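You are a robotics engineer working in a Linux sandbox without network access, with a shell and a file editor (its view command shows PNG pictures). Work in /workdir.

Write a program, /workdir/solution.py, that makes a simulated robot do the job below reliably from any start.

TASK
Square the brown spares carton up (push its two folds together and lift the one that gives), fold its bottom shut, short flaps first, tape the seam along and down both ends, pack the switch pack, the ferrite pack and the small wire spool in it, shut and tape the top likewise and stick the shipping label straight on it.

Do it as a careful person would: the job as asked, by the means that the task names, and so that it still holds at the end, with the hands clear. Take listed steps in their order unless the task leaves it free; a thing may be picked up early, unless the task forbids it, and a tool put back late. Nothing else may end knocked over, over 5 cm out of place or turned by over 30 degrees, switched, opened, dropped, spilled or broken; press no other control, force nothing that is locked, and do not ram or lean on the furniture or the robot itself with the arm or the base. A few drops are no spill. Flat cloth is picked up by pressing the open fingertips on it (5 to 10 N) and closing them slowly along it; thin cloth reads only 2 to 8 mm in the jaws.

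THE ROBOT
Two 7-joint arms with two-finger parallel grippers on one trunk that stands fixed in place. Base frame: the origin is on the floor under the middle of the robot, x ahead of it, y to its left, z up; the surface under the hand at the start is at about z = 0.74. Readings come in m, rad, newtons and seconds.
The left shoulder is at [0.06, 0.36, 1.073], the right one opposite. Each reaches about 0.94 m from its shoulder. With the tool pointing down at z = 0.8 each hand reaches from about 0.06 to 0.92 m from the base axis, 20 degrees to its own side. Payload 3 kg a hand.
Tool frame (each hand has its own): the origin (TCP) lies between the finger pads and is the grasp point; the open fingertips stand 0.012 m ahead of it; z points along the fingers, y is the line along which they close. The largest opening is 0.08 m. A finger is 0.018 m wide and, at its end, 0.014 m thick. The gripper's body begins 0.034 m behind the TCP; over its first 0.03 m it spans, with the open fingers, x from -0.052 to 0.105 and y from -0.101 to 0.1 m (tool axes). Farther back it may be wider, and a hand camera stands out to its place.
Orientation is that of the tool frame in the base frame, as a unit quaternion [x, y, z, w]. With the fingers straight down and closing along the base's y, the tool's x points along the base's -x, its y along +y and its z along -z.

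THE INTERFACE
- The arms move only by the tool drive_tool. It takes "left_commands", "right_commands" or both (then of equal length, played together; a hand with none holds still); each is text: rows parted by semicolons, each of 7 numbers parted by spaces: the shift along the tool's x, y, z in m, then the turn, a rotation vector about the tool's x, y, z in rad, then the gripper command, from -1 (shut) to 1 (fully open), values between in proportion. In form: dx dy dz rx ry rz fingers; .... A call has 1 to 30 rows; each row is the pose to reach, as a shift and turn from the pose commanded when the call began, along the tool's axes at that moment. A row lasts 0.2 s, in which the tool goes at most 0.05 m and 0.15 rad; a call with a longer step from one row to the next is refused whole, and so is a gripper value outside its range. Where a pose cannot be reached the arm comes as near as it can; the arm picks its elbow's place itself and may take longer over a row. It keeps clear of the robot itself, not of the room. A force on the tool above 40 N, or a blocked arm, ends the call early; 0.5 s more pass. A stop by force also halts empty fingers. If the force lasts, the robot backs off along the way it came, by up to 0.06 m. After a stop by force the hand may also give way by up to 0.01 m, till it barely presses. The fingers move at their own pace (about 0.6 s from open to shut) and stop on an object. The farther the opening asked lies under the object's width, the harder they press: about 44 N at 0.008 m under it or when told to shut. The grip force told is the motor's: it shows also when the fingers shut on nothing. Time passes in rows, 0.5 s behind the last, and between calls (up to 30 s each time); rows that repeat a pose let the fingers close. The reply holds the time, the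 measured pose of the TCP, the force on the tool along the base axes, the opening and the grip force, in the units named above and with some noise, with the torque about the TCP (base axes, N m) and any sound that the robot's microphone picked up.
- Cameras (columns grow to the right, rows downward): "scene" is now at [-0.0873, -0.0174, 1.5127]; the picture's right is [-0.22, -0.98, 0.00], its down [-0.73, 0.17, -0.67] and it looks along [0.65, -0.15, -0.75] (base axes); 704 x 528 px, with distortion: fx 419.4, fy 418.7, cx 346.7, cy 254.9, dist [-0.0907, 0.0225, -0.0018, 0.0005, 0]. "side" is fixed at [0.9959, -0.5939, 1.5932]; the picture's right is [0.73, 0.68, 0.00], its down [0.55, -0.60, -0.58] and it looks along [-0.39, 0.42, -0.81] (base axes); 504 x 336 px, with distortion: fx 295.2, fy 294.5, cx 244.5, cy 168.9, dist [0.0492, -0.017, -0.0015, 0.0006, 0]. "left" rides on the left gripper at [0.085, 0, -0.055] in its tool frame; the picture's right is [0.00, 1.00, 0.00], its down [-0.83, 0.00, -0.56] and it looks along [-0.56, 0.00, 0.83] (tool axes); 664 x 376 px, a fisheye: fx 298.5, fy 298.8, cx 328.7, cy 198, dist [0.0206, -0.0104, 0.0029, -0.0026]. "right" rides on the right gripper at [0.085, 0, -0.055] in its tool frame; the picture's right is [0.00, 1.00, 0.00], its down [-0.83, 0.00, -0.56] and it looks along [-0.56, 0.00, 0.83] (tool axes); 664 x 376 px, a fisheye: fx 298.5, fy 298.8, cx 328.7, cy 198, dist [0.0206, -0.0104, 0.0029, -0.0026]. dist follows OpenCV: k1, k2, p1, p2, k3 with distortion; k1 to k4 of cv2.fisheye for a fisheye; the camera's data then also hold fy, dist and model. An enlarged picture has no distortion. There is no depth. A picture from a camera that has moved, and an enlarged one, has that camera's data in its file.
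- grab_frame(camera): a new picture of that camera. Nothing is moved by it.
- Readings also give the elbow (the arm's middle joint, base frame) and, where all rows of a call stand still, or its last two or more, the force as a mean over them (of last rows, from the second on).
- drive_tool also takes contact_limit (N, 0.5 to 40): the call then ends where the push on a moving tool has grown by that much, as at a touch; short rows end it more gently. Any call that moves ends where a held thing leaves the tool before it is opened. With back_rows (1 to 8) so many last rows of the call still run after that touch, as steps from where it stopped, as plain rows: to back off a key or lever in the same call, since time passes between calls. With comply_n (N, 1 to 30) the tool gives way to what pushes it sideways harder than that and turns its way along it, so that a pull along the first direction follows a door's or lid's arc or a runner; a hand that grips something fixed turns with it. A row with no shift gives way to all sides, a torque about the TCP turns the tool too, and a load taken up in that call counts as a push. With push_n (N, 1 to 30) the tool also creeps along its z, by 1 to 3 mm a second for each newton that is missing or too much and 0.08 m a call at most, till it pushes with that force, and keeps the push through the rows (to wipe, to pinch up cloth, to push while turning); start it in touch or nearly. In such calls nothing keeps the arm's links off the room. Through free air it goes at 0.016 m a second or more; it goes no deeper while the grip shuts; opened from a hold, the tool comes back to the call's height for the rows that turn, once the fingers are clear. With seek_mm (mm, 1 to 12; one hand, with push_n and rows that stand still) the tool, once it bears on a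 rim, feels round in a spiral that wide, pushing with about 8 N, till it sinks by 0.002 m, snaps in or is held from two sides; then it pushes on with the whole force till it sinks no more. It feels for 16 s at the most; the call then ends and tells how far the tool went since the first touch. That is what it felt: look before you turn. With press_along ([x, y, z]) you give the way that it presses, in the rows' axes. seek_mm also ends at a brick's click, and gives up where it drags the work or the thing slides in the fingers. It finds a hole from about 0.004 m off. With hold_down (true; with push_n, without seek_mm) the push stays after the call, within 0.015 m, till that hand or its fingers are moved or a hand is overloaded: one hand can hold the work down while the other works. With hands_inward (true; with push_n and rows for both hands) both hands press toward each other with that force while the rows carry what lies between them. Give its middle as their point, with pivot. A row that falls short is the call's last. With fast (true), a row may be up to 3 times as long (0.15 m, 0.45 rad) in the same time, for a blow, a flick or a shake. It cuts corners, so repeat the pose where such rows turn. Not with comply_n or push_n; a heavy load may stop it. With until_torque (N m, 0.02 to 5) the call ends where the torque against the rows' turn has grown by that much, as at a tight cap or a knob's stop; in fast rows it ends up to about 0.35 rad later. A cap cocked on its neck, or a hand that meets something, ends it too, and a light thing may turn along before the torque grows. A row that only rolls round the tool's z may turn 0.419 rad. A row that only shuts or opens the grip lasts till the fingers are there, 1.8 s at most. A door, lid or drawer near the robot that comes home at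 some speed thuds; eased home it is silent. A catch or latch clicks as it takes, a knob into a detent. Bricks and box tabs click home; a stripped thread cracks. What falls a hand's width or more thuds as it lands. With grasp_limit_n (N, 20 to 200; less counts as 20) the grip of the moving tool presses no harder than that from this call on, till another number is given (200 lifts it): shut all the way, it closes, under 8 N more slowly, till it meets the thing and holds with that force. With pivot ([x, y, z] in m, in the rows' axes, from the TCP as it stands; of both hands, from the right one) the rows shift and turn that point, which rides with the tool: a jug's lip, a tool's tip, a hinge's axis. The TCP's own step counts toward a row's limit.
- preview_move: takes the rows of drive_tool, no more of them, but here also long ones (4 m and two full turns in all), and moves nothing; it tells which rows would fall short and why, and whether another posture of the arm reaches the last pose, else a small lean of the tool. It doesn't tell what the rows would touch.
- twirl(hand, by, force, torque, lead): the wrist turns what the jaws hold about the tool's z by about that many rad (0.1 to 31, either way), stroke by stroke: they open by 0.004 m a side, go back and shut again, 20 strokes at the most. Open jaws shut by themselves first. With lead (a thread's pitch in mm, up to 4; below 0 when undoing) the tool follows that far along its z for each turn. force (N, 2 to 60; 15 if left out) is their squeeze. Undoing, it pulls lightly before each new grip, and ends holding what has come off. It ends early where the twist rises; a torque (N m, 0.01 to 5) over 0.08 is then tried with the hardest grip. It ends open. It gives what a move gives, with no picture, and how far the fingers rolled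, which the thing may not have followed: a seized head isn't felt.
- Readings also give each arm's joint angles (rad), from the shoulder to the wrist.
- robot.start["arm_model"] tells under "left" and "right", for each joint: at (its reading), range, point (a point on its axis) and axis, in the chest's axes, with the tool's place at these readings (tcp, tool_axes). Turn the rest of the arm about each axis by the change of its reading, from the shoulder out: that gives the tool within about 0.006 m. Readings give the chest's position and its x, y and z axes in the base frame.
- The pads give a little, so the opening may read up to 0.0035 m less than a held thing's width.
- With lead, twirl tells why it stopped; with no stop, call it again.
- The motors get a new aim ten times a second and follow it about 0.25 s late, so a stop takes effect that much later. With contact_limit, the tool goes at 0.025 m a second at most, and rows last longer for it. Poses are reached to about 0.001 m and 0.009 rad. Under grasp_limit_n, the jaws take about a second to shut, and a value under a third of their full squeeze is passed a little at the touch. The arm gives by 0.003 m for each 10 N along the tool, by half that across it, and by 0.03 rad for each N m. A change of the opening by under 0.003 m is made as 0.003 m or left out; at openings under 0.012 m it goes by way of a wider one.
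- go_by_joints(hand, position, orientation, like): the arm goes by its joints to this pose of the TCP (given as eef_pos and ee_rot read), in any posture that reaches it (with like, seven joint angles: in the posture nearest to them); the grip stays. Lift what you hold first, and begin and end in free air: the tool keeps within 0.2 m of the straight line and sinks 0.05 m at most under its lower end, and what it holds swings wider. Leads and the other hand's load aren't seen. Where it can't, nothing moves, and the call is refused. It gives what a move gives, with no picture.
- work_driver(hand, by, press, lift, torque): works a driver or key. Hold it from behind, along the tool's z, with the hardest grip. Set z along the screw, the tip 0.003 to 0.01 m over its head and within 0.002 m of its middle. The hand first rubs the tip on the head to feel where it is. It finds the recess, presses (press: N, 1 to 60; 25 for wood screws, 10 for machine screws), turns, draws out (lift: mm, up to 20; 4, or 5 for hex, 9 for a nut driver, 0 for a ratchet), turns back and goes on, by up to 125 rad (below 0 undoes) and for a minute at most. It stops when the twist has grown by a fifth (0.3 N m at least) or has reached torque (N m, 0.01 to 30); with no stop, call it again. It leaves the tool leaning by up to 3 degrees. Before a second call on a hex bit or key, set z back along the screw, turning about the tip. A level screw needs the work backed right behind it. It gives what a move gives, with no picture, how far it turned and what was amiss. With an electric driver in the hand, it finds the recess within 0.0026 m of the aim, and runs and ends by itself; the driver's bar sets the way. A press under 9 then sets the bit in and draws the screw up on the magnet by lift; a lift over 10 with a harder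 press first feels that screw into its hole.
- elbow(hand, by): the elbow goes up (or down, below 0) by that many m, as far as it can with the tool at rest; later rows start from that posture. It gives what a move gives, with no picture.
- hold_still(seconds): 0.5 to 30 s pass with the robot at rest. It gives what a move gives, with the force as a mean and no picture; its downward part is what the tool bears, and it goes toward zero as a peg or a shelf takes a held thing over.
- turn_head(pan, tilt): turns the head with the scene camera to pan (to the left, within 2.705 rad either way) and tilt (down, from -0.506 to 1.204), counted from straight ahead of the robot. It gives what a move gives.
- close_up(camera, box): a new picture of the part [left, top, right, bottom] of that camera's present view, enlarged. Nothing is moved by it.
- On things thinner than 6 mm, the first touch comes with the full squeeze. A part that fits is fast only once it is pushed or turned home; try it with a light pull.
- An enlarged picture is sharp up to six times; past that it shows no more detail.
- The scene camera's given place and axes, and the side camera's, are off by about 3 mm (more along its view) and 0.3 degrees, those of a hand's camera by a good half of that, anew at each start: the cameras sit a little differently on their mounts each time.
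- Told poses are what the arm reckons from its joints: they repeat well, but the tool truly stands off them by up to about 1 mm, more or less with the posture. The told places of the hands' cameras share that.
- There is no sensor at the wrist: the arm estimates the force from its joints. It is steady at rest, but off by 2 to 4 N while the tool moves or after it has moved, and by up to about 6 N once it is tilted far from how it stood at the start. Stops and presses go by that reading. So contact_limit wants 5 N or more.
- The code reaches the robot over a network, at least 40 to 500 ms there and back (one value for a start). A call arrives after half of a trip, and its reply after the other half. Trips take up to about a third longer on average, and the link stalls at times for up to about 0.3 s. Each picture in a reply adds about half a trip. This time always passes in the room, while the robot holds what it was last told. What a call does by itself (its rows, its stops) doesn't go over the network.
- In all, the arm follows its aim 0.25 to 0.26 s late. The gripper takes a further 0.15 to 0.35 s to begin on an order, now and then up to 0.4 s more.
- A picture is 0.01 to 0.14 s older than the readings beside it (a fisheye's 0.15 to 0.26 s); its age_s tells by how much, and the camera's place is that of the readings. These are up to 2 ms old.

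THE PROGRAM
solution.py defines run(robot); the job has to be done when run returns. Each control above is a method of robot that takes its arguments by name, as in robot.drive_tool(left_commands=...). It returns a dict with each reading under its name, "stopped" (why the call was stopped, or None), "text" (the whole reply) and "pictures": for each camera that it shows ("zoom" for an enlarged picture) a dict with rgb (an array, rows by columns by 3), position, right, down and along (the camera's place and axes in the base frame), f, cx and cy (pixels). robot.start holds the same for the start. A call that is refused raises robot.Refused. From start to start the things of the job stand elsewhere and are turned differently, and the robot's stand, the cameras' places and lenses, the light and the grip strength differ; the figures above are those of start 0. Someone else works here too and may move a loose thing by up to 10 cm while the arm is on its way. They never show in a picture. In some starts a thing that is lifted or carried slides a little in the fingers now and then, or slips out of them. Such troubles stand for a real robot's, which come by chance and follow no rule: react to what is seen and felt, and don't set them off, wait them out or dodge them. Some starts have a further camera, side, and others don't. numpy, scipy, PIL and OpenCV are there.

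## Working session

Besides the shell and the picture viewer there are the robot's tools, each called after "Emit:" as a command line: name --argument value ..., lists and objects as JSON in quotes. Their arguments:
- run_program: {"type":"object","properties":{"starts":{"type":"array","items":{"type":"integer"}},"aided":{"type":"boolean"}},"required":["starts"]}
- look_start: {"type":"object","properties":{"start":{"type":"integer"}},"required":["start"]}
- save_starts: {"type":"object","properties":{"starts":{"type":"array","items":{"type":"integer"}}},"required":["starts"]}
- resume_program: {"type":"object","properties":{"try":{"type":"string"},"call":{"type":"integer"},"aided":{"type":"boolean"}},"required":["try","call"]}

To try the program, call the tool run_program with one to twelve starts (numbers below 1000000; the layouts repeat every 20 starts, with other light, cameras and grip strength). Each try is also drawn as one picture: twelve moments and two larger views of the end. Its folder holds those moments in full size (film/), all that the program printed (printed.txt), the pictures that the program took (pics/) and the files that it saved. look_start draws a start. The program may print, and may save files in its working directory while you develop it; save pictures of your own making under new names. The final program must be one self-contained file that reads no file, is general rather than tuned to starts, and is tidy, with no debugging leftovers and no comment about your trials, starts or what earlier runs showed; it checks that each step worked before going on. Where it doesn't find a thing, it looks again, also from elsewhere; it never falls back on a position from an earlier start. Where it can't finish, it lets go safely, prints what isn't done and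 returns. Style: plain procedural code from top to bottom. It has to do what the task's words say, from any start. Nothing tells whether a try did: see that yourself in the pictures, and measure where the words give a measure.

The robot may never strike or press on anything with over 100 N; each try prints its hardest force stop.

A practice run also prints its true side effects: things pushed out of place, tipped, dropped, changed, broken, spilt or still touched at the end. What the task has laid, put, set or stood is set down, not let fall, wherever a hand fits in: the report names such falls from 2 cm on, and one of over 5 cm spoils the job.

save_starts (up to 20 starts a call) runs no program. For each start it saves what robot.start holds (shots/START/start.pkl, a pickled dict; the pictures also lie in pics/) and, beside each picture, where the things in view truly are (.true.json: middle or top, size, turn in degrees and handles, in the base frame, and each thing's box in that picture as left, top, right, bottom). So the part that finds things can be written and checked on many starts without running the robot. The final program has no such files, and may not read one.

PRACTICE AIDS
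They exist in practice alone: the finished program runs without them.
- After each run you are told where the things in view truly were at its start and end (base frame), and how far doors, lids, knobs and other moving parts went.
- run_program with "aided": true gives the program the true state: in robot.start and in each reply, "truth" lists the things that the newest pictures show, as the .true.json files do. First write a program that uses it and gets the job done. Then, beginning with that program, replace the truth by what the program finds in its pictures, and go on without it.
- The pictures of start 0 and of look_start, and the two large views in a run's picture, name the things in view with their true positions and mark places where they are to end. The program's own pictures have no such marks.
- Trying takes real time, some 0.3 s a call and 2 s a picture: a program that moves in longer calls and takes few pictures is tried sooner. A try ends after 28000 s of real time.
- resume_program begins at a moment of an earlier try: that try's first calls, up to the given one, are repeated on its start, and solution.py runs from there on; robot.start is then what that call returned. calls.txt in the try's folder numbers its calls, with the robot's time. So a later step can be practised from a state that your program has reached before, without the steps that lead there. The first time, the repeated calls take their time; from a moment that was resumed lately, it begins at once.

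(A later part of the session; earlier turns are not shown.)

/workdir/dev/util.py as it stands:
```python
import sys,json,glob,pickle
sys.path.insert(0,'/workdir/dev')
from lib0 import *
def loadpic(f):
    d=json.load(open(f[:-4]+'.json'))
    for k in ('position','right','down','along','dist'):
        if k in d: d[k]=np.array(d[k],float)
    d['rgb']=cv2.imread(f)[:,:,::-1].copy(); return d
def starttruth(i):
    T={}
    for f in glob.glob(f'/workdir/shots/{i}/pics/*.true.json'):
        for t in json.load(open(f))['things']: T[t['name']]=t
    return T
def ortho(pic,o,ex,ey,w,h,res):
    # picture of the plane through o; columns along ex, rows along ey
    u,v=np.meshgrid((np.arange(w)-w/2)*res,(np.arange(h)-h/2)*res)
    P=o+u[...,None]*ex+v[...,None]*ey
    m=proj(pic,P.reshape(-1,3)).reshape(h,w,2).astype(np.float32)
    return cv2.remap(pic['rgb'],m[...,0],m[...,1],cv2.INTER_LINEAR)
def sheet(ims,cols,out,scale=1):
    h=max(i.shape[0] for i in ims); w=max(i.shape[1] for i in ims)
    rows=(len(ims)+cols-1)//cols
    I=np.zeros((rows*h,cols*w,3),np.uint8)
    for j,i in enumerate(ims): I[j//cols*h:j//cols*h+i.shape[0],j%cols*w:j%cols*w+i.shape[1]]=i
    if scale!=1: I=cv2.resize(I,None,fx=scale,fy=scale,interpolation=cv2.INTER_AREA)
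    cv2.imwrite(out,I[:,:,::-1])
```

View /workdir/pics/v1.png

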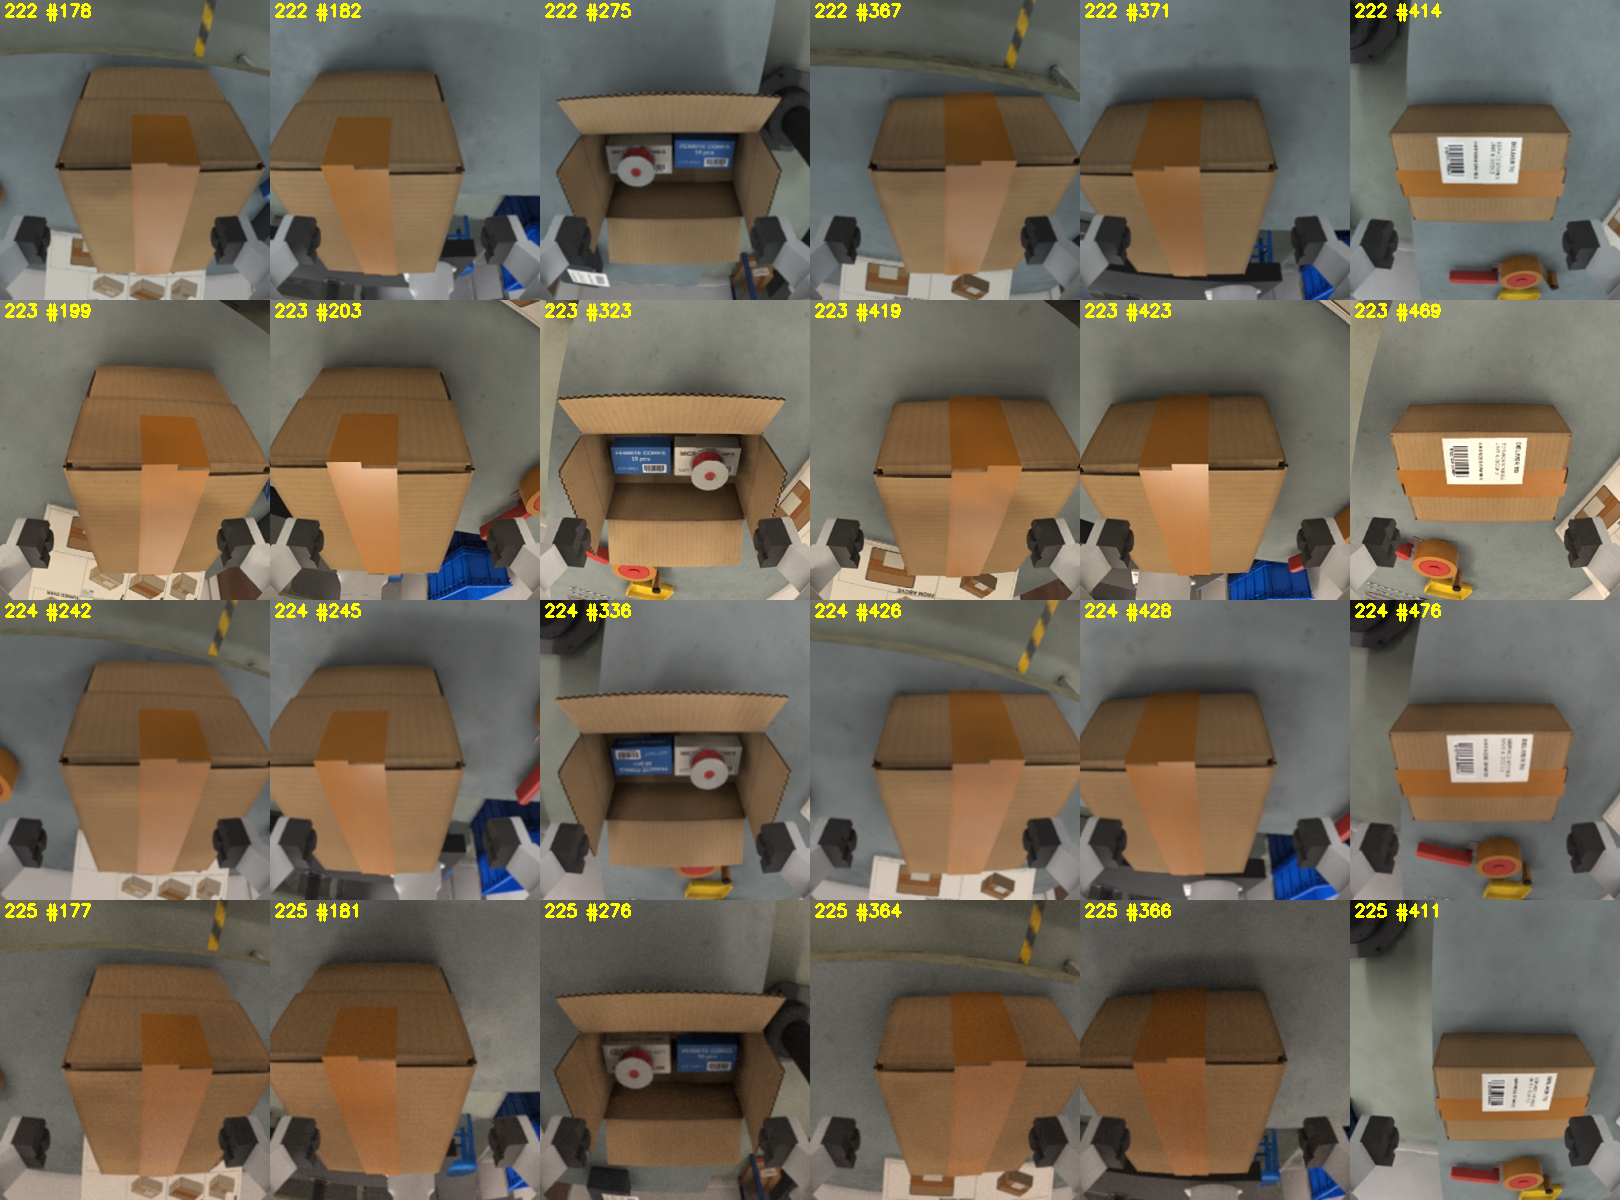

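View /workdir/pics/v2.png

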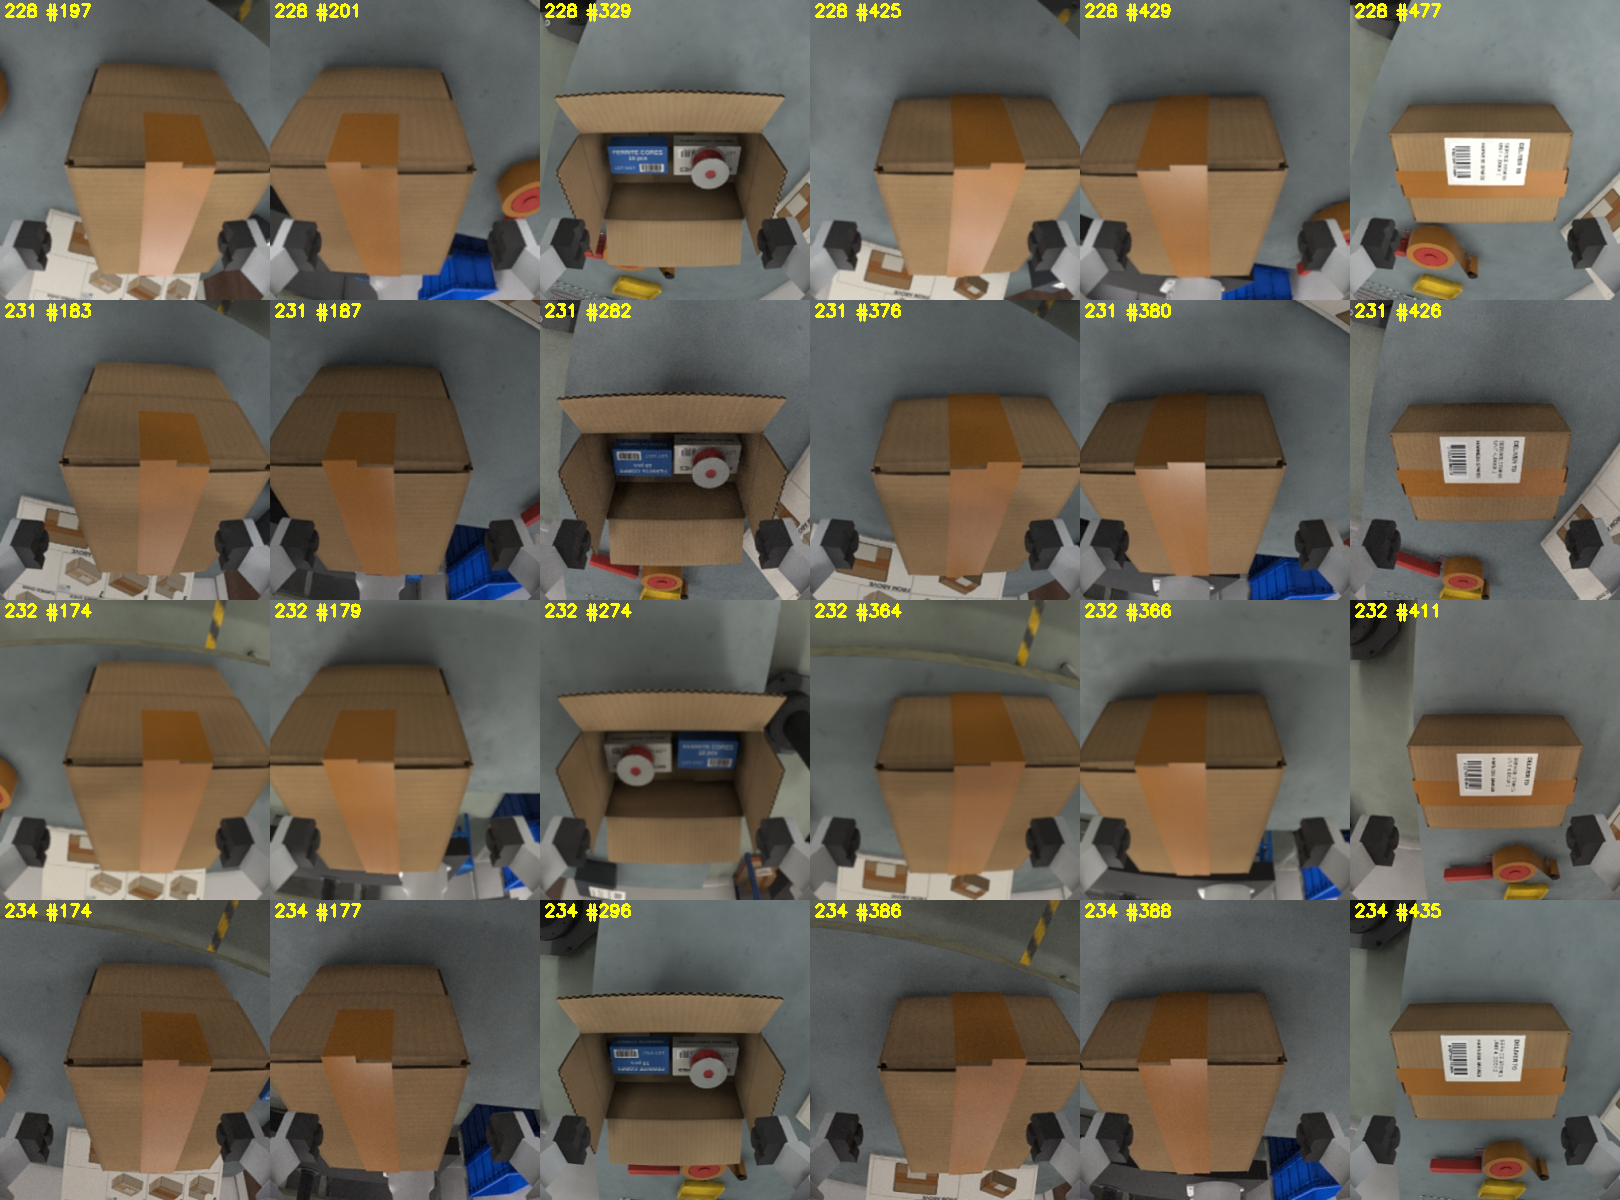

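View /workdir/pics/v3.png

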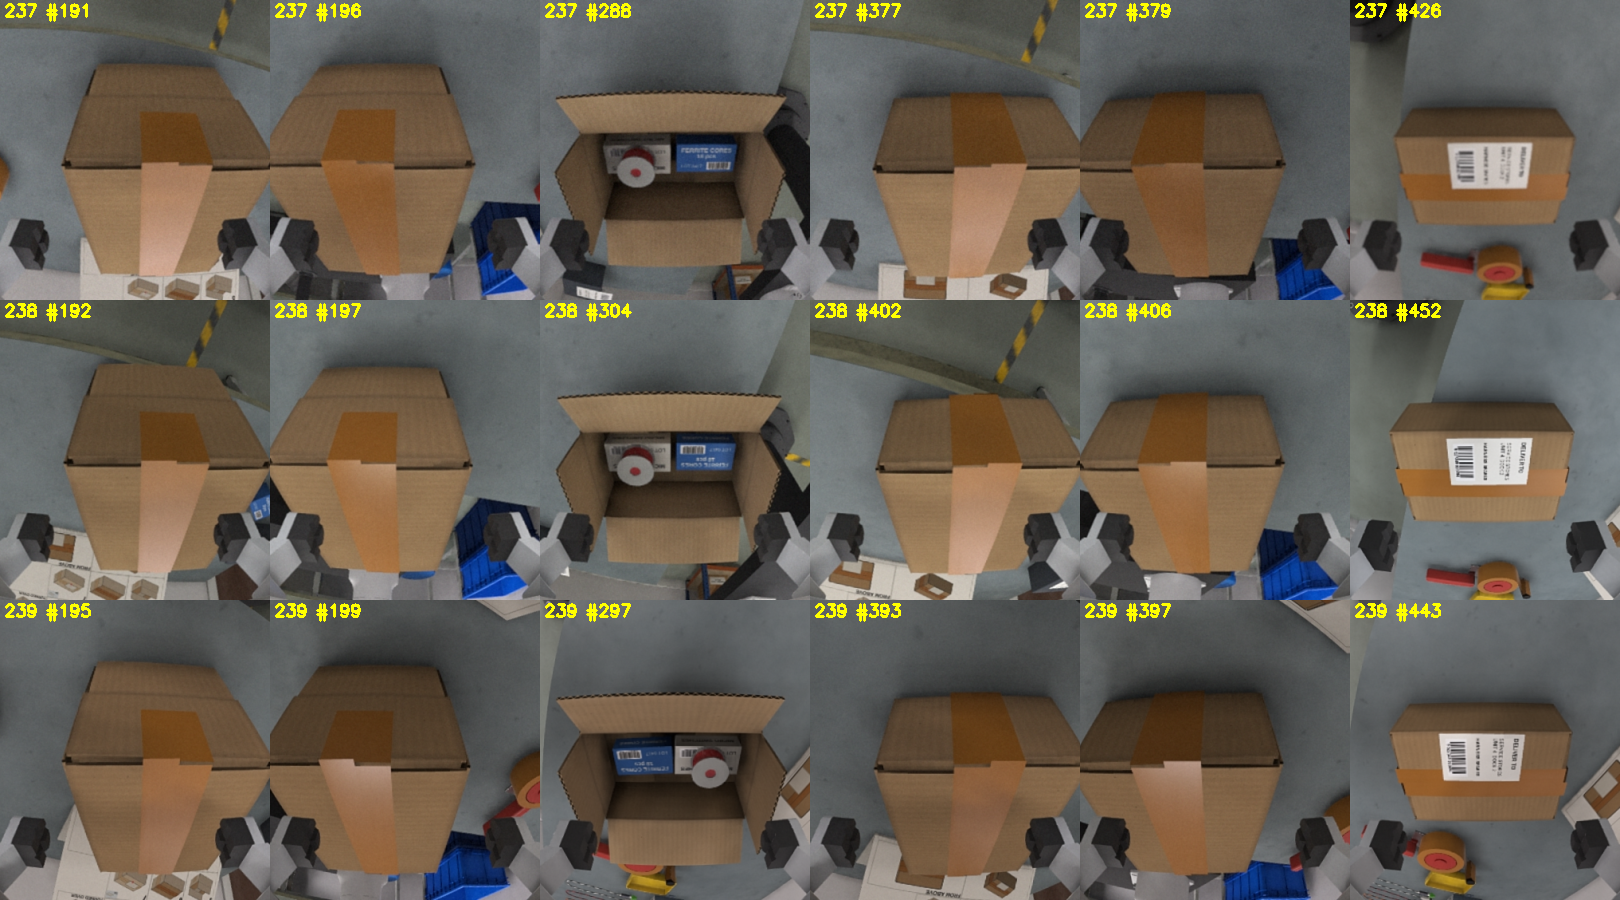

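```bash
cd /workdir && sed -n '412,636p' solution.py; sed -n '1118,1128p' solution.py; ls runs/109_start229/pics | grep png | tail -42 | tr '\n' ' '; cat mk2.sh; cat dev/r1.py; cat dev/vutil.py | head -60
```

```text
BROWN, RED, BLUE, WHITE = vec(1, 0, -1), vec(0.7, -1.4, 0.7), vec(-1, 0, 1), vec(0.4, 0.4, 0.4)


def pixels(picture, points):
    """The columns and rows in which the points show; far outside for points out of view."""
    x, y, z = np.moveaxis((points - picture['position']) @ np.array([picture[k] for k in ('right', 'down', 'along')]).T, -1, 0)
    off = np.hypot(x, y) + 1e-9
    angle, k = np.arctan2(off, z), picture['dist']
    if picture['model'] == 'fisheye':
        scale = angle * np.polyval([*k[::-1], 1], angle ** 2) / off
        x, y, shown = x * scale, y * scale, angle < 1.08
    else:
        x, y, shown = x / z, y / z, angle < 1
        r2 = x * x + y * y
        scale = np.polyval([k[4], k[1], k[0], 1], r2)
        x, y = x * scale + 2 * k[2] * x * y + k[3] * (r2 + 2 * x * x), y * scale + k[2] * (r2 + 2 * y * y) + 2 * k[3] * x * y
    return np.float32(np.where(shown, [picture['cx'] + picture['f'] * x, picture['cy'] + picture['fy'] * y], -9999))


def picture_of(camera):
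    """A new picture, with the logarithm of its colours."""
    picture = call('grab_frame', camera=camera)['pictures'][camera]
    return dict(picture, name=camera, log=np.log(cv2.GaussianBlur(picture['rgb'].astype(np.float32), (0, 0), 0.7) + 8))


def pictures_of(*cameras):
    """New pictures whose colours are NaN where an arm is in the way."""
    pictures = [picture_of(camera) for camera in cameras]
    for picture in pictures:
        for hand in HANDS:
            centres, radii = arm_balls(hand, reading(hand, 'joint angles')[None])[0], BALLS[:, 4]
            if hand == picture['name']:
                (point, axes), half = pose_of(hand), reading(hand, 'width') / 2 + 0.007
                centres, radii = point + [axes @ vec(0, y, z) for y in (-half, half) for z in (0.003, -0.01, -0.023)], 0.012
            sizes = picture['f'] * radii / np.linalg.norm(centres - picture['position'], axis=1)
            for (column, row), size in zip(pixels(picture, centres).T, sizes):
                cv2.circle(picture['log'], (int(column), int(row)), int(size), [np.nan] * 3, -1)
    return pictures


def tint_at(picture, colour, points):
    """How strongly the picture shows the colour at the points; NaN where it does not show them."""
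    return (cv2.remap(picture['log'], *pixels(picture, points), cv2.INTER_LINEAR, borderValue=[np.nan] * 3) * colour).sum(-1)


def block(centre, size, turn=0):
    return [centre, *(rot(Z, turn) * size / 2).T]


def disc(centre, radius, height):
    return [block(centre, vec(2 * radius * 0.99, 2 * radius * 0.2, height), turn) for turn in np.arange(0, 180, 22.5)]


def on_table(slabs, values):
    slabs = np.array(slabs) @ rot(Z, values[2]).T
    slabs[:, 0] += (values[0], values[1], TABLE)
    return slabs


def carton_slabs(shear, upper, lower):
    """The carton about the middle of its walls; upper holds the angles of the near, far, left and right flap."""
    s, c = sincos(shear)
    slabs = []
    for (across, along, out, half), angle in zip([(-0.11 * X, 0.075 * vec(c, s, 0), vec(-s, c, 0), 0.042),
                                                  (0.11 * X, 0.075 * vec(c, s, 0), vec(s, -c, 0), 0.042),
                                                  (0.075 * vec(c, s, 0), 0.11 * X, Y, 0.0455),
                                                  (-0.075 * vec(c, s, 0), 0.11 * X, -Y, 0.0455)], upper):
        middle = across + SKIN * out
        slabs.append([middle, along, SKIN * out, half * Z])
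        for end, (sf, cf) in ((Z, sincos(angle)), (-Z, sincos(lower))):
            tip = (cf * end - sf * out) * FLAP / 2
            slabs.append([middle + half * end + tip, along * 0.985, SKIN * (cf * out + sf * end), tip])
    return np.array(slabs)


def lying_carton(values):
    s, c = sincos(values[3])
    slabs = carton_slabs(values[3], [0] * 4, 0) @ np.array([-Y, Z, -X])
    slabs[:, 0] += (0, -0.075 * c, 0.075 * s + 2 * SKIN)
    return on_table(slabs, values)


def standing_carton(values):
    slabs = carton_slabs(values[3], values[4:], 0 if box['rim'] == HIGH_RIM else 90)
    slabs[:, 0, 2] += box['rim'] - 0.0455
    return on_table(slabs, values)


def edge_marks(slabs):
    """Places along all edges: the slab's number, the edge's axis, and the shares of the slab's four vectors."""
    marks = []
    for number, axis in itertools.product(range(len(slabs)), range(3)):
        count = int(np.linalg.norm(slabs[number, 1 + axis]) / 0.004)
        for share, a, b in itertools.product((2 * np.arange(count) + 1) / max(count, 1) - 1, (-1, 1), (-1, 1)):
            marks.append((number, axis, 1, *np.roll((share, a, b), axis)))
    marks = np.array(marks)
    return marks[:, 0].astype(int), marks[:, 1].astype(int), marks[:, 2:]


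def form_of(shape, parts, **facts):
    """A form in which a thing may lie. Its parts are pairs of slabs and a colour; each shows against the later ones."""
    slabs, colours, ranks = zip(*[(slab, colour, rank) for rank, (part, colour) in enumerate(parts) for slab in part])
    marks = edge_marks(np.array(slabs))
    return dict(facts, shape=shape, marks=marks, colours=np.array(colours)[marks[0]], ranks=np.array(ranks))


def rigid(slabs, colour, **facts):
    return form_of(lambda values: on_table(slabs, values), [(slabs, colour)], **facts)


def pack_forms(colour, length, width, height):
    """A pack flat or on its side, showing by its top alone or as a whole."""
    return [rigid([block((size[2] - deep / 2) * Z, vec(*size[:2], deep))], colour, size=size)
            for size in (vec(length, width, height), vec(length, height, width)) for deep in (0.001, size[2])]


def gun_frame(values, roll, pitch, height):
    """The tape gun's origin and axes: x runs from the handle to the roller, z away from the side plate."""
    axes = rot(Z, values[2]) @ rot(Y, pitch + values[3] * (roll != 0)) @ rot(X, roll)
    return vec(*values[:2], TABLE + height) - axes @ ROLL, axes


def gun_form(*lie):
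    """The gun, rolled about its handle; its values are the place of the tape roll, the turn and a further pitch."""
    def shape(values):
        origin, axes = gun_frame(values, *lie)
        return np.array(red + tape + plate) @ axes.T + np.outer([1, 0, 0, 0], origin)

    red = [block(vec(-0.0875, -0.017, 0), vec(0.131, *size)) for size in ((0.022, 0.024), (0.012, 0.034))]
    red += disc(ROLL, 0.036, 0.049)
    tape = disc(ROLL, 0.054, 0.048) + [block(vec(0.088, -0.054, 0), vec(0.12, 0.002, 0.048), -9.5)]
    plate = [[vec(0.0125, -0.003, -0.028), vec(0.0525, -0.004, 0), 0.031 * Y, 0.001 * Z],
             [vec(0.1, -0.028, -0.028), vec(0.045, -0.026, 0), vec(0.008, 0.015, 0), 0.001 * Z]]
    return form_of(shape, [(red, RED), (tape, BROWN), (plate, 0 * WHITE)], lie=lie)


ROLL, ROLLER = vec(0.037, 0.009, 0), vec(0.1425, -0.051, -0.001)  # in the gun's own axes
LYING, STANDING = (form_of(shape, [(carton_slabs(90, [0] * 4, 0), BROWN)]) for shape in (lying_carton, standing_carton))
FORMS = {'switch pack': pack_forms(WHITE, 0.1, 0.052, 0.034),
         'ferrite pack': pack_forms(BLUE, 0.09, 0.05, 0.032),
         'small wire spool': [rigid(disc(0.031 * Z, 0.027, 0.002), WHITE, size=vec(0.054, 0.054, 0.032)),
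                              rigid(np.array(disc(0.027 * Y, 0.023, 0.028)) @ rot(X, 90).T, RED, size=vec(0.054, 0.032, 0.054))],
         'shipping label': [rigid([block(0.075 * Z, vec(0.1, 0.07, 0.001))], WHITE / 2.5)],
         'stuck label': [rigid([block((LOW_RIM + SKIN) * Z, vec(0.1, 0.07, 0.001))], BLUE)],
         'tape gun': [gun_form(0, 0, 0.029), gun_form(180, -6, 0.032), gun_form(90, -6.8, 0.056), gun_form(-90, -21, 0.054)]}
FLAT_GUN = FORMS['tape gun'][0]


def marked(slabs, marks):
    return np.einsum('ij,ijk->ik', marks[2], slabs[marks[0]])


def rank_seen(form, slabs, eye, points):
    """Which part the line of sight through each point meets first; infinity where it meets none."""
    inverse = np.linalg.inv(slabs[:, 1:])
    origin, ray = (eye - slabs[:, :1]) @ inverse, (points - eye) @ inverse + 1e-12
    a, b = (-1 - origin) / ray, (1 - origin) / ray
    entry = np.minimum(a, b).max(2)
    met = entry < np.maximum(a, b).min(2)
    return np.where(met.any(0), form['ranks'][np.where(met, entry, np.inf).argmin(0)], np.inf)


def outline(form, slabs, eye):
    """The marks that lie on a part's outline as seen from the eye: their numbers, places and outward normals."""
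    marks = form['marks']
    points = marked(slabs, marks)
    normals = np.cross(slabs[marks[0], 1 + marks[1]], points - eye)
    normals /= np.linalg.norm(normals, axis=1, keepdims=True) + 1e-12
    sides = sum((rank_seen(form, slabs, eye, points + step * normals) <= form['ranks'][marks[0]]) * -np.sign(step)
                for step in (-0.005, -0.0008, 0.0008, 0.007))
    chosen = np.flatnonzero((abs(sides) == 2) & form['colours'].any(1))
    return chosen, points[chosen], normals[chosen] * np.sign(sides[chosen, None])


def search(form, pictures, guess, span, turns):
    """The values at which the outline matches best, within span of the guess and at the given turns."""
    step, best = max(0.008, span / 25), (-np.inf, guess)
    shifts = np.array([(x, y, 0) for x, y in itertools.product(np.arange(-span, span + 1e-6, step), repeat=2)])
    for turn in turns:
        values, score = guess + turn * np.eye(len(guess))[2], 0
        for picture in pictures:
            chosen, points, normals = (a[::1 + len(a) // 60] for a in outline(form, form['shape'](values), picture['position']))
            inner, outer = (tint_at(picture, form['colours'][chosen], points + side * 0.8 * step * normals + shifts[:, None])
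                            for side in (-1, 1))
            worth = np.interp(inner - outer, [-0.1, 0.3, 1.3, 1.7], [-0.1, 0.3, 0.3, 0.1])
            score = score + np.nan_to_num(worth, nan=0.05).mean(1)
        if score.max() > best[0]:
            best = score.max(), values + np.r_[shifts[score.argmax(), :2], np.zeros(len(guess) - 2)]
    return best[1]


def fit(form, pictures, guess, spread):
    """Refines the values and the cameras' small offsets; also gives the share of the outline that is matched."""
    shape, marks, count = form['shape'], form['marks'], len(guess)
    doubt = np.r_[spread, np.repeat([0.008 if p['name'] == 'scene' else 0.0018 for p in pictures], 3)]
    state_of_fit = np.zeros(len(doubt))
    for span in (0.02, 0.014, 0.009, 0.006, 0.004, 0.004):
        values, offsets = guess + (state_of_fit * doubt)[:count], (state_of_fit * doubt)[count:].reshape(-1, 3)
        slabs, rows, misses, shown = shape(values), [], [], 0
        slopes = np.stack([marked(shape(values + 0.01 * d) - slabs, marks) * 100 for d in np.diag(spread)], 1)
        for number, (picture, offset) in enumerate(zip(pictures, offsets)):
            chosen, points, normals = outline(form, slabs, picture['position'])
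            if not len(chosen):
                continue
            steps, colour = np.linspace(-span, span, 41), form['colours'][chosen, None]
            across = (points + offset)[:, None] + steps[:, None] * normals[:, None]
            width = max(span / 6, 0.003 if picture['name'] == 'scene' else 0.001) * normals[:, None]
            drop = tint_at(picture, colour, across - width) - tint_at(picture, colour, across + width)
            shown += np.isfinite(drop[:, 20]).sum()
            drop = np.nan_to_num(drop)
            peak = (np.minimum(drop, 0.35) + 0.2 * drop - 0.1 * (steps / span) ** 2).argmax(1)
            good = (drop[np.arange(len(peak)), peak] > 0.15) & (abs(peak - 20) < 20)
            row = np.zeros((len(peak), len(doubt)))
            row[:, :count] = np.einsum('ijk,ik->ij', slopes[chosen], normals)
            row[:, count + 3 * number:count + 3 * number + 3] = normals * doubt[count + 3 * number]
            rows.append(row[good])
            misses.append(steps[peak[good]])
        if not rows:
            return guess, 0.0
        rows, misses, change = np.vstack(rows), np.concatenate(misses), 0 * state_of_fit
        for tolerance in span * vec(1, 0.5, 0.3, 0.25, 0.25):
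            weighted = rows.T / (1 + ((misses - rows @ change) / tolerance) ** 2) ** 2 / 0.003 ** 2
            change = np.linalg.solve(weighted @ rows + np.eye(len(doubt)), weighted @ misses - state_of_fit)
        state_of_fit = state_of_fit + change
def hover(name, hand, grasp):
    """Looks at a thing from above and again from close by, following it if it has been moved meanwhile."""
    for _ in range(3):
        see_near(name, hand)
        move(hand, up(grasp(), 0.065))
        if see_near(name, hand) < 0.008:
            return
        move(hand, up(grasp(), 0.12))
    raise RuntimeError('the %s does not lie still' % name)


295_left.png 297_left.png 311_left.png 312_right.png 313_scene.png 314_scene.png 318_left.png 319_left.png 320_left.png 322_left.png 339_left.png 340_right.png 341_scene.png 342_scene.png 346_left.png 347_left.png 348_left.png 350_left.png 364_left.png 365_right.png 366_scene.png 367_scene.png 371_left.png 372_left.png 373_left.png 375_left.png 389_left.png 390_right.png 391_scene.png 392_scene.png 396_left.png 397_left.png 398_left.png 400_left.png 413_left.png 414_right.png 415_scene.png 416_scene.png 420_left.png 421_left.png 422_left.png 424_left.png #!/bin/bash
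# mk2.sh exp.py ["python tail"]
cd /workdir; cat dev/p1_motion.py dev/p2_vision.py dev/p3_job.py dev/aided.py dev/dbg.py dev/$1 > solution.py
echo "$2" >> solution.py
python3 -c "import ast;ast.parse(open('solution.py').read())"


def logged(f):
    def g(*a):
        print('== %s %s #%d t=%.0f'%(f.__name__,a[0] if a and isinstance(a[0],str) else '',D['n'],state['reply']['clock'])); return f(*a)
    g.__name__=f.__name__; return g
for _n in 'make_room push_folds stand_up square_up spread_long_flaps crease_short_flaps fold_long_flaps lay_tape put_gun_back recover_gun turn_gun_over carry_gun_home let_go lay_label draw_clear'.split(): globals()[_n]=logged(globals()[_n])
FIRST,LAST=0,99
def before(): pass
def run(robot):
    begin(robot)
    try:
        before()
        for i,(what,f,*a) in list(enumerate(STEPS))[FIRST:LAST]:
            print('STEP',i,what,'#%d'%D['n'])
            if not attempt(f,*a): _print('GAVE UP at',i,what); break
        attempt(let_go); note('end')
    except Exception as e:
        import traceback; print(traceback.format_exc()[-900:]); _print('CRASH',repr(e)[:200]); note('fail')
import sys,json,time,pickle,glob,numpy as np,cv2
from util import loadpic,starttruth,sheet,proj
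exec(open('/workdir/dev/p1_motion.py').read()+open('/workdir/dev/p2_vision.py').read())
np.set_printoptions(precision=4,suppress=True,linewidth=170)
def lp(f):
    p=loadpic(f); p['name']=f[:-4].split('_')[-1]; p['log']=np.log(cv2.GaussianBlur(p['rgb'].astype(np.float32),(0,0),0.7)+8); return p
def draw(p,form,values,crop=True,size=300):
    im=p['rgb'].copy(); _,P,n=outline(form,form['shape'](values),p['position']); m=proj(p,P); k=1
    if crop:
        H,W=im.shape[:2]; lo=np.clip(m.min(0)-15,0,[W-20,H-20]).astype(int); hi=np.clip(m.max(0)+15,lo+20,[W,H]).astype(int); k=size/(hi-lo).max(); im=cv2.resize(im[lo[1]:hi[1],lo[0]:hi[0]],None,fx=k,fy=k,interpolation=cv2.INTER_CUBIC); m=(m-lo+0.5)*k-0.5
    for u,v in m: cv2.circle(im,(int(round(u)),int(round(v))),1,(0,255,0),-1)
    return im
```

```bash
cd /workdir && cat dev/dbg.py | head -70; cat dev/aided.py | head -30; cat dev/sheet.py | head -20; cat dev/t36.py | head -20; for s in 223 228 234; do echo $s; grep -n hold_still runs/109_start$s/calls.txt | tr '\n' ' '; echo; done; cat runs/109_start229/pics/350_left.json | head -c 700
```

```text
# ---- dev only: logging and resuming
import pickle, time
np.set_printoptions(precision=4, suppress=True, linewidth=170)
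_print=print
def print(*a,**k):
    if D.get('dry'): return _print(*a,**k)
    with open('log.txt','a') as f: _print(*a,**k,file=f)
RESUME=None; D={'n':0,'log':{},'T':{}}
_call=call
def form_name(f):
    if f is LYING: return ('lying',0)
    if f is STANDING: return ('standing',0)
    return [(n,i) for n in FORMS for i,g in enumerate(FORMS[n]) if g is f][0]
def keep():
    D['log'][D['n']]=pickle.dumps(({k:v for k,v in state.items() if k not in('robot','reply','pictures')},room,box,{n:form_name(f) for n,f in lies.items()}))
    if not D.get('dry'): pickle.dump((D['n'],D['log'][D['n']]),open('states2.pkl','ab'))
def call(name,**k):
    keep()
    r=_call(name,**k); D['n']+=1; keep()
    if name!='grab_frame': D['T']={}
    D['T'].update({t['name']:t for t in r.get('truth',[])})
    extra=[l[:250] for l in r['text'].split('\n') if l and not l.startswith(('clock','left_','right_','chest','head pan','stops so far')) and 'as much as was asked' not in l and 'joints allow' not in l]
    if extra and name not in('grab_frame','close_up'): print('   >>#%d'%D['n'],extra)
    if not D.get('dry'): open('joints.txt','a').write(repr((D['n'],name,state['reply']['clock'],state['reply']['left_joint angles'],state['reply']['right_joint angles']))+'\n')
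    return r
_plan=plan
def plan(goals,alone=False):
    r=_plan(goals,alone)
    if not alone:
        import inspect; who=inspect.stack()[2].function; e=inspect.stack()[1].function=='easiest'
        if not e: D.setdefault('costs',[]).append((who,r[0],sum(v is not None for v in r[1].values())))
        if r[0]>0.3 or e: print('  plan%s %s %.2f'%('?'*e,who,r[0]),'' if e else {h[0]:None if q is None else q.round(2) for h,q in r[1].items() if h in goals})
    return r
def note(tag,look=True,zoom=False):
    r=state['reply']; s=''
    if tag=='roll free': D['free']=force('right'); return
    if tag.startswith('TROUBLE'):
        import traceback; print('  '+' < '.join('%s:%d'%(f.name,f.lineno) for f in traceback.extract_tb(__import__('sys').exc_info()[2])[::-1] if f.name not in('check','play','go','move','attempt','g'))); _print(tag[:110],'#%d'%D['n'])
    if not look and not tag.startswith(('smoothed',)): return print('  #%d'%D['n'],tag)
    if look and not D.get('dry'):
        g=call('grab_frame',camera='scene'); T={t['name']:t for t in g.get('truth',[])}; c=T.get('brown spares carton')
        s=str(c and (c['centre'],c['yaw'],c['tilt']))+' '+' '.join('%s=%.0f'%(''.join(w[0] for w in n[20:].replace(' flap','').split()),t['now']) for n,t in sorted(T.items()) if 'now' in t and 'carton' in n)
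        if 'gun' in tag: g=T.get('red tape gun'); s='GUN %s'%(g and (g['centre'],g['yaw'],g['tilt'],g['handles']),)
        if zoom: shot('side' if 'side' in D['cams'] else 'scene',on_box(0.05,0,box['rim']),60)
    f=lambda h:'%s %s w%.4f'%(np.array(r[h+'_eef_pos']),np.array(r[h+'_ft_force']),r[h+'_width'])
    print('#%d %s t=%.0f L'%(D['n'],tag,r['clock']),f('left'),'R',f('right'),s)
def shot(cam,P,half):
    pic=call('grab_frame',camera=cam)['pictures'][cam]; u,v=proj(pic,P)[0]; H,W=pic['rgb'].shape[:2]
    return call('close_up',camera=cam,box=[int(max(0,u-half)),int(max(0,v-half)),int(min(W,u+half)),int(min(H,v+half))])
def begin(robot):
    global RESUME
    if isinstance(RESUME,list):
        def off(c):
            for l in open('/workdir/runs/%s/joints.txt'%c[0]):
                n,_,t,a,b=eval(l)
                if n==c[1]: return abs(t-robot.start['clock'])*0.01+abs(np.array(a+b)-np.r_[robot.start['left_joint angles'],robot.start['right_joint angles']]).sum()
            return 99
        RESUME=min(RESUME,key=off); print('RESUME',RESUME)
    state.update(robot=robot,reply=robot.start,heard='',held={},shunned=[],limits=np.array(LIMITS)); state['again']=False
    state['aim']={h:pose_of(h) for h in HANDS}; state['grip']={h:1 for h in HANDS}; D['cams']=list(robot.start['pictures']) if 'pictures' in robot.start else []
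    if RESUME:
        import os
        d='/workdir/runs/%s/'%RESUME[0]; D['n']=RESUME[1]; st={}
        if os.path.exists(d+'states2.pkl'):
            f=open(d+'states2.pkl','rb')
            try:
                while 1: n,v=pickle.load(f); st[n]=v
            except EOFError: pass


# ---- dev only
def proj(pic,P):
    P=np.atleast_2d(P)-pic['position']
    c=np.stack([P@pic['right'],P@pic['down'],P@pic['along']],-1)
    fx=pic['f']; fy=pic.get('fy',fx); d=pic.get('dist')
    if pic.get('model')=='fisheye':
        r=np.hypot(c[...,0],c[...,1])+1e-12; t=np.arctan2(r,c[...,2])
        td=t*(1+d[0]*t**2+d[1]*t**4+d[2]*t**6+d[3]*t**8)
        x,y=c[...,0]/r*td,c[...,1]/r*td
    else:
        x,y=c[...,0]/c[...,2],c[...,1]/c[...,2]
        if d is not None:
            r2=x*x+y*y; k=1+d[0]*r2+d[1]*r2**2+d[4]*r2**3
            x,y=x*k+2*d[2]*x*y+d[3]*(r2+2*x*x), y*k+d[2]*(r2+2*y*y)+2*d[3]*x*y
    return np.stack([pic['cx']+fx*x,pic['cy']+fy*y],-1)
from util import *
# usage: sheet.py glob cols scale
fs=[]
for g in sys.argv[3:]: fs+=sorted(glob.glob(g))
ims=[]
for f in fs:
    i=cv2.imread(f)[:,:,::-1].copy(); cv2.putText(i,os.path.basename(f)[:-4],(5,22),0,0.8,(255,255,0),2); ims.append(i)
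sheet(ims,int(sys.argv[1]),'/workdir/pics/a.png',float(sys.argv[2]))
from t32 import *
import os,re
def picfor(run,call,cam):
    # picture taken by that call: match by clock if available, else by order
    calls=[l.split() for l in open('/workdir/runs/%s/calls.txt'%run) if l[0].isdigit()]
    g=[int(c[0]) for c in calls if c[3] in('grab_frame','close_up')]
    fs=sorted(f for f in glob.glob('/workdir/runs/%s/pics/*.png'%run) if not os.path.basename(f).startswith('000_'))
    fs.sort(key=lambda f:int(os.path.basename(f).split('_')[0]))
    return fs[g.index(call)] if len(fs)==len(g) else (len(fs),len(g))
if __name__=='__main__':
    L=[(41,122),(42,117),(43,196),(50,106),(51,115),(59,125)]
    ims=[]
    for s,c in L:
        f=picfor('074_start%d'%s,c,'right'); print(s,f)
        if isinstance(f,str):
            i=cv2.imread(f)[:,:,::-1].copy(); cv2.putText(i,str(s),(5,22),0,0.8,(255,255,0),2); ims.append(i)
    if ims: sheet(ims,3,'/workdir/pics/a.png',0.7)
223
207:207 464.8 s hold_still 425:425 928.6 s hold_still 
228
234:234 517.5 s hold_still 433:433 968.8 s hold_still 
234
188:188 397.6 s hold_still 396:396 824.6 s hold_still 
{"position": [0.5668, 0.2034, 0.8926], "right": [0.9775, 0.0287, 0.2089], "down": [-0.093, -0.8305, 0.5492], "along": [0.1893, -0.5563, -0.8091], "f": 298.5, "cx": 328.7, "cy": 198.0, "fy": 298.8, "dist": [0.0206, -0.0104, 0.0029, -0.0026], "model": "fisheye", "age_s": 0.188}
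```

```bash
cd /workdir && python3 dev/sheet.py 3 0.8 runs/109_start229/pics/318_left.png runs/109_start229/pics/320_left.png runs/109_start229/pics/322_left.png runs/109_start229/pics/346_left.png runs/109_start229/pics/348_left.png runs/109_start229/pics/350_left.png
```

```text
(no output)
```

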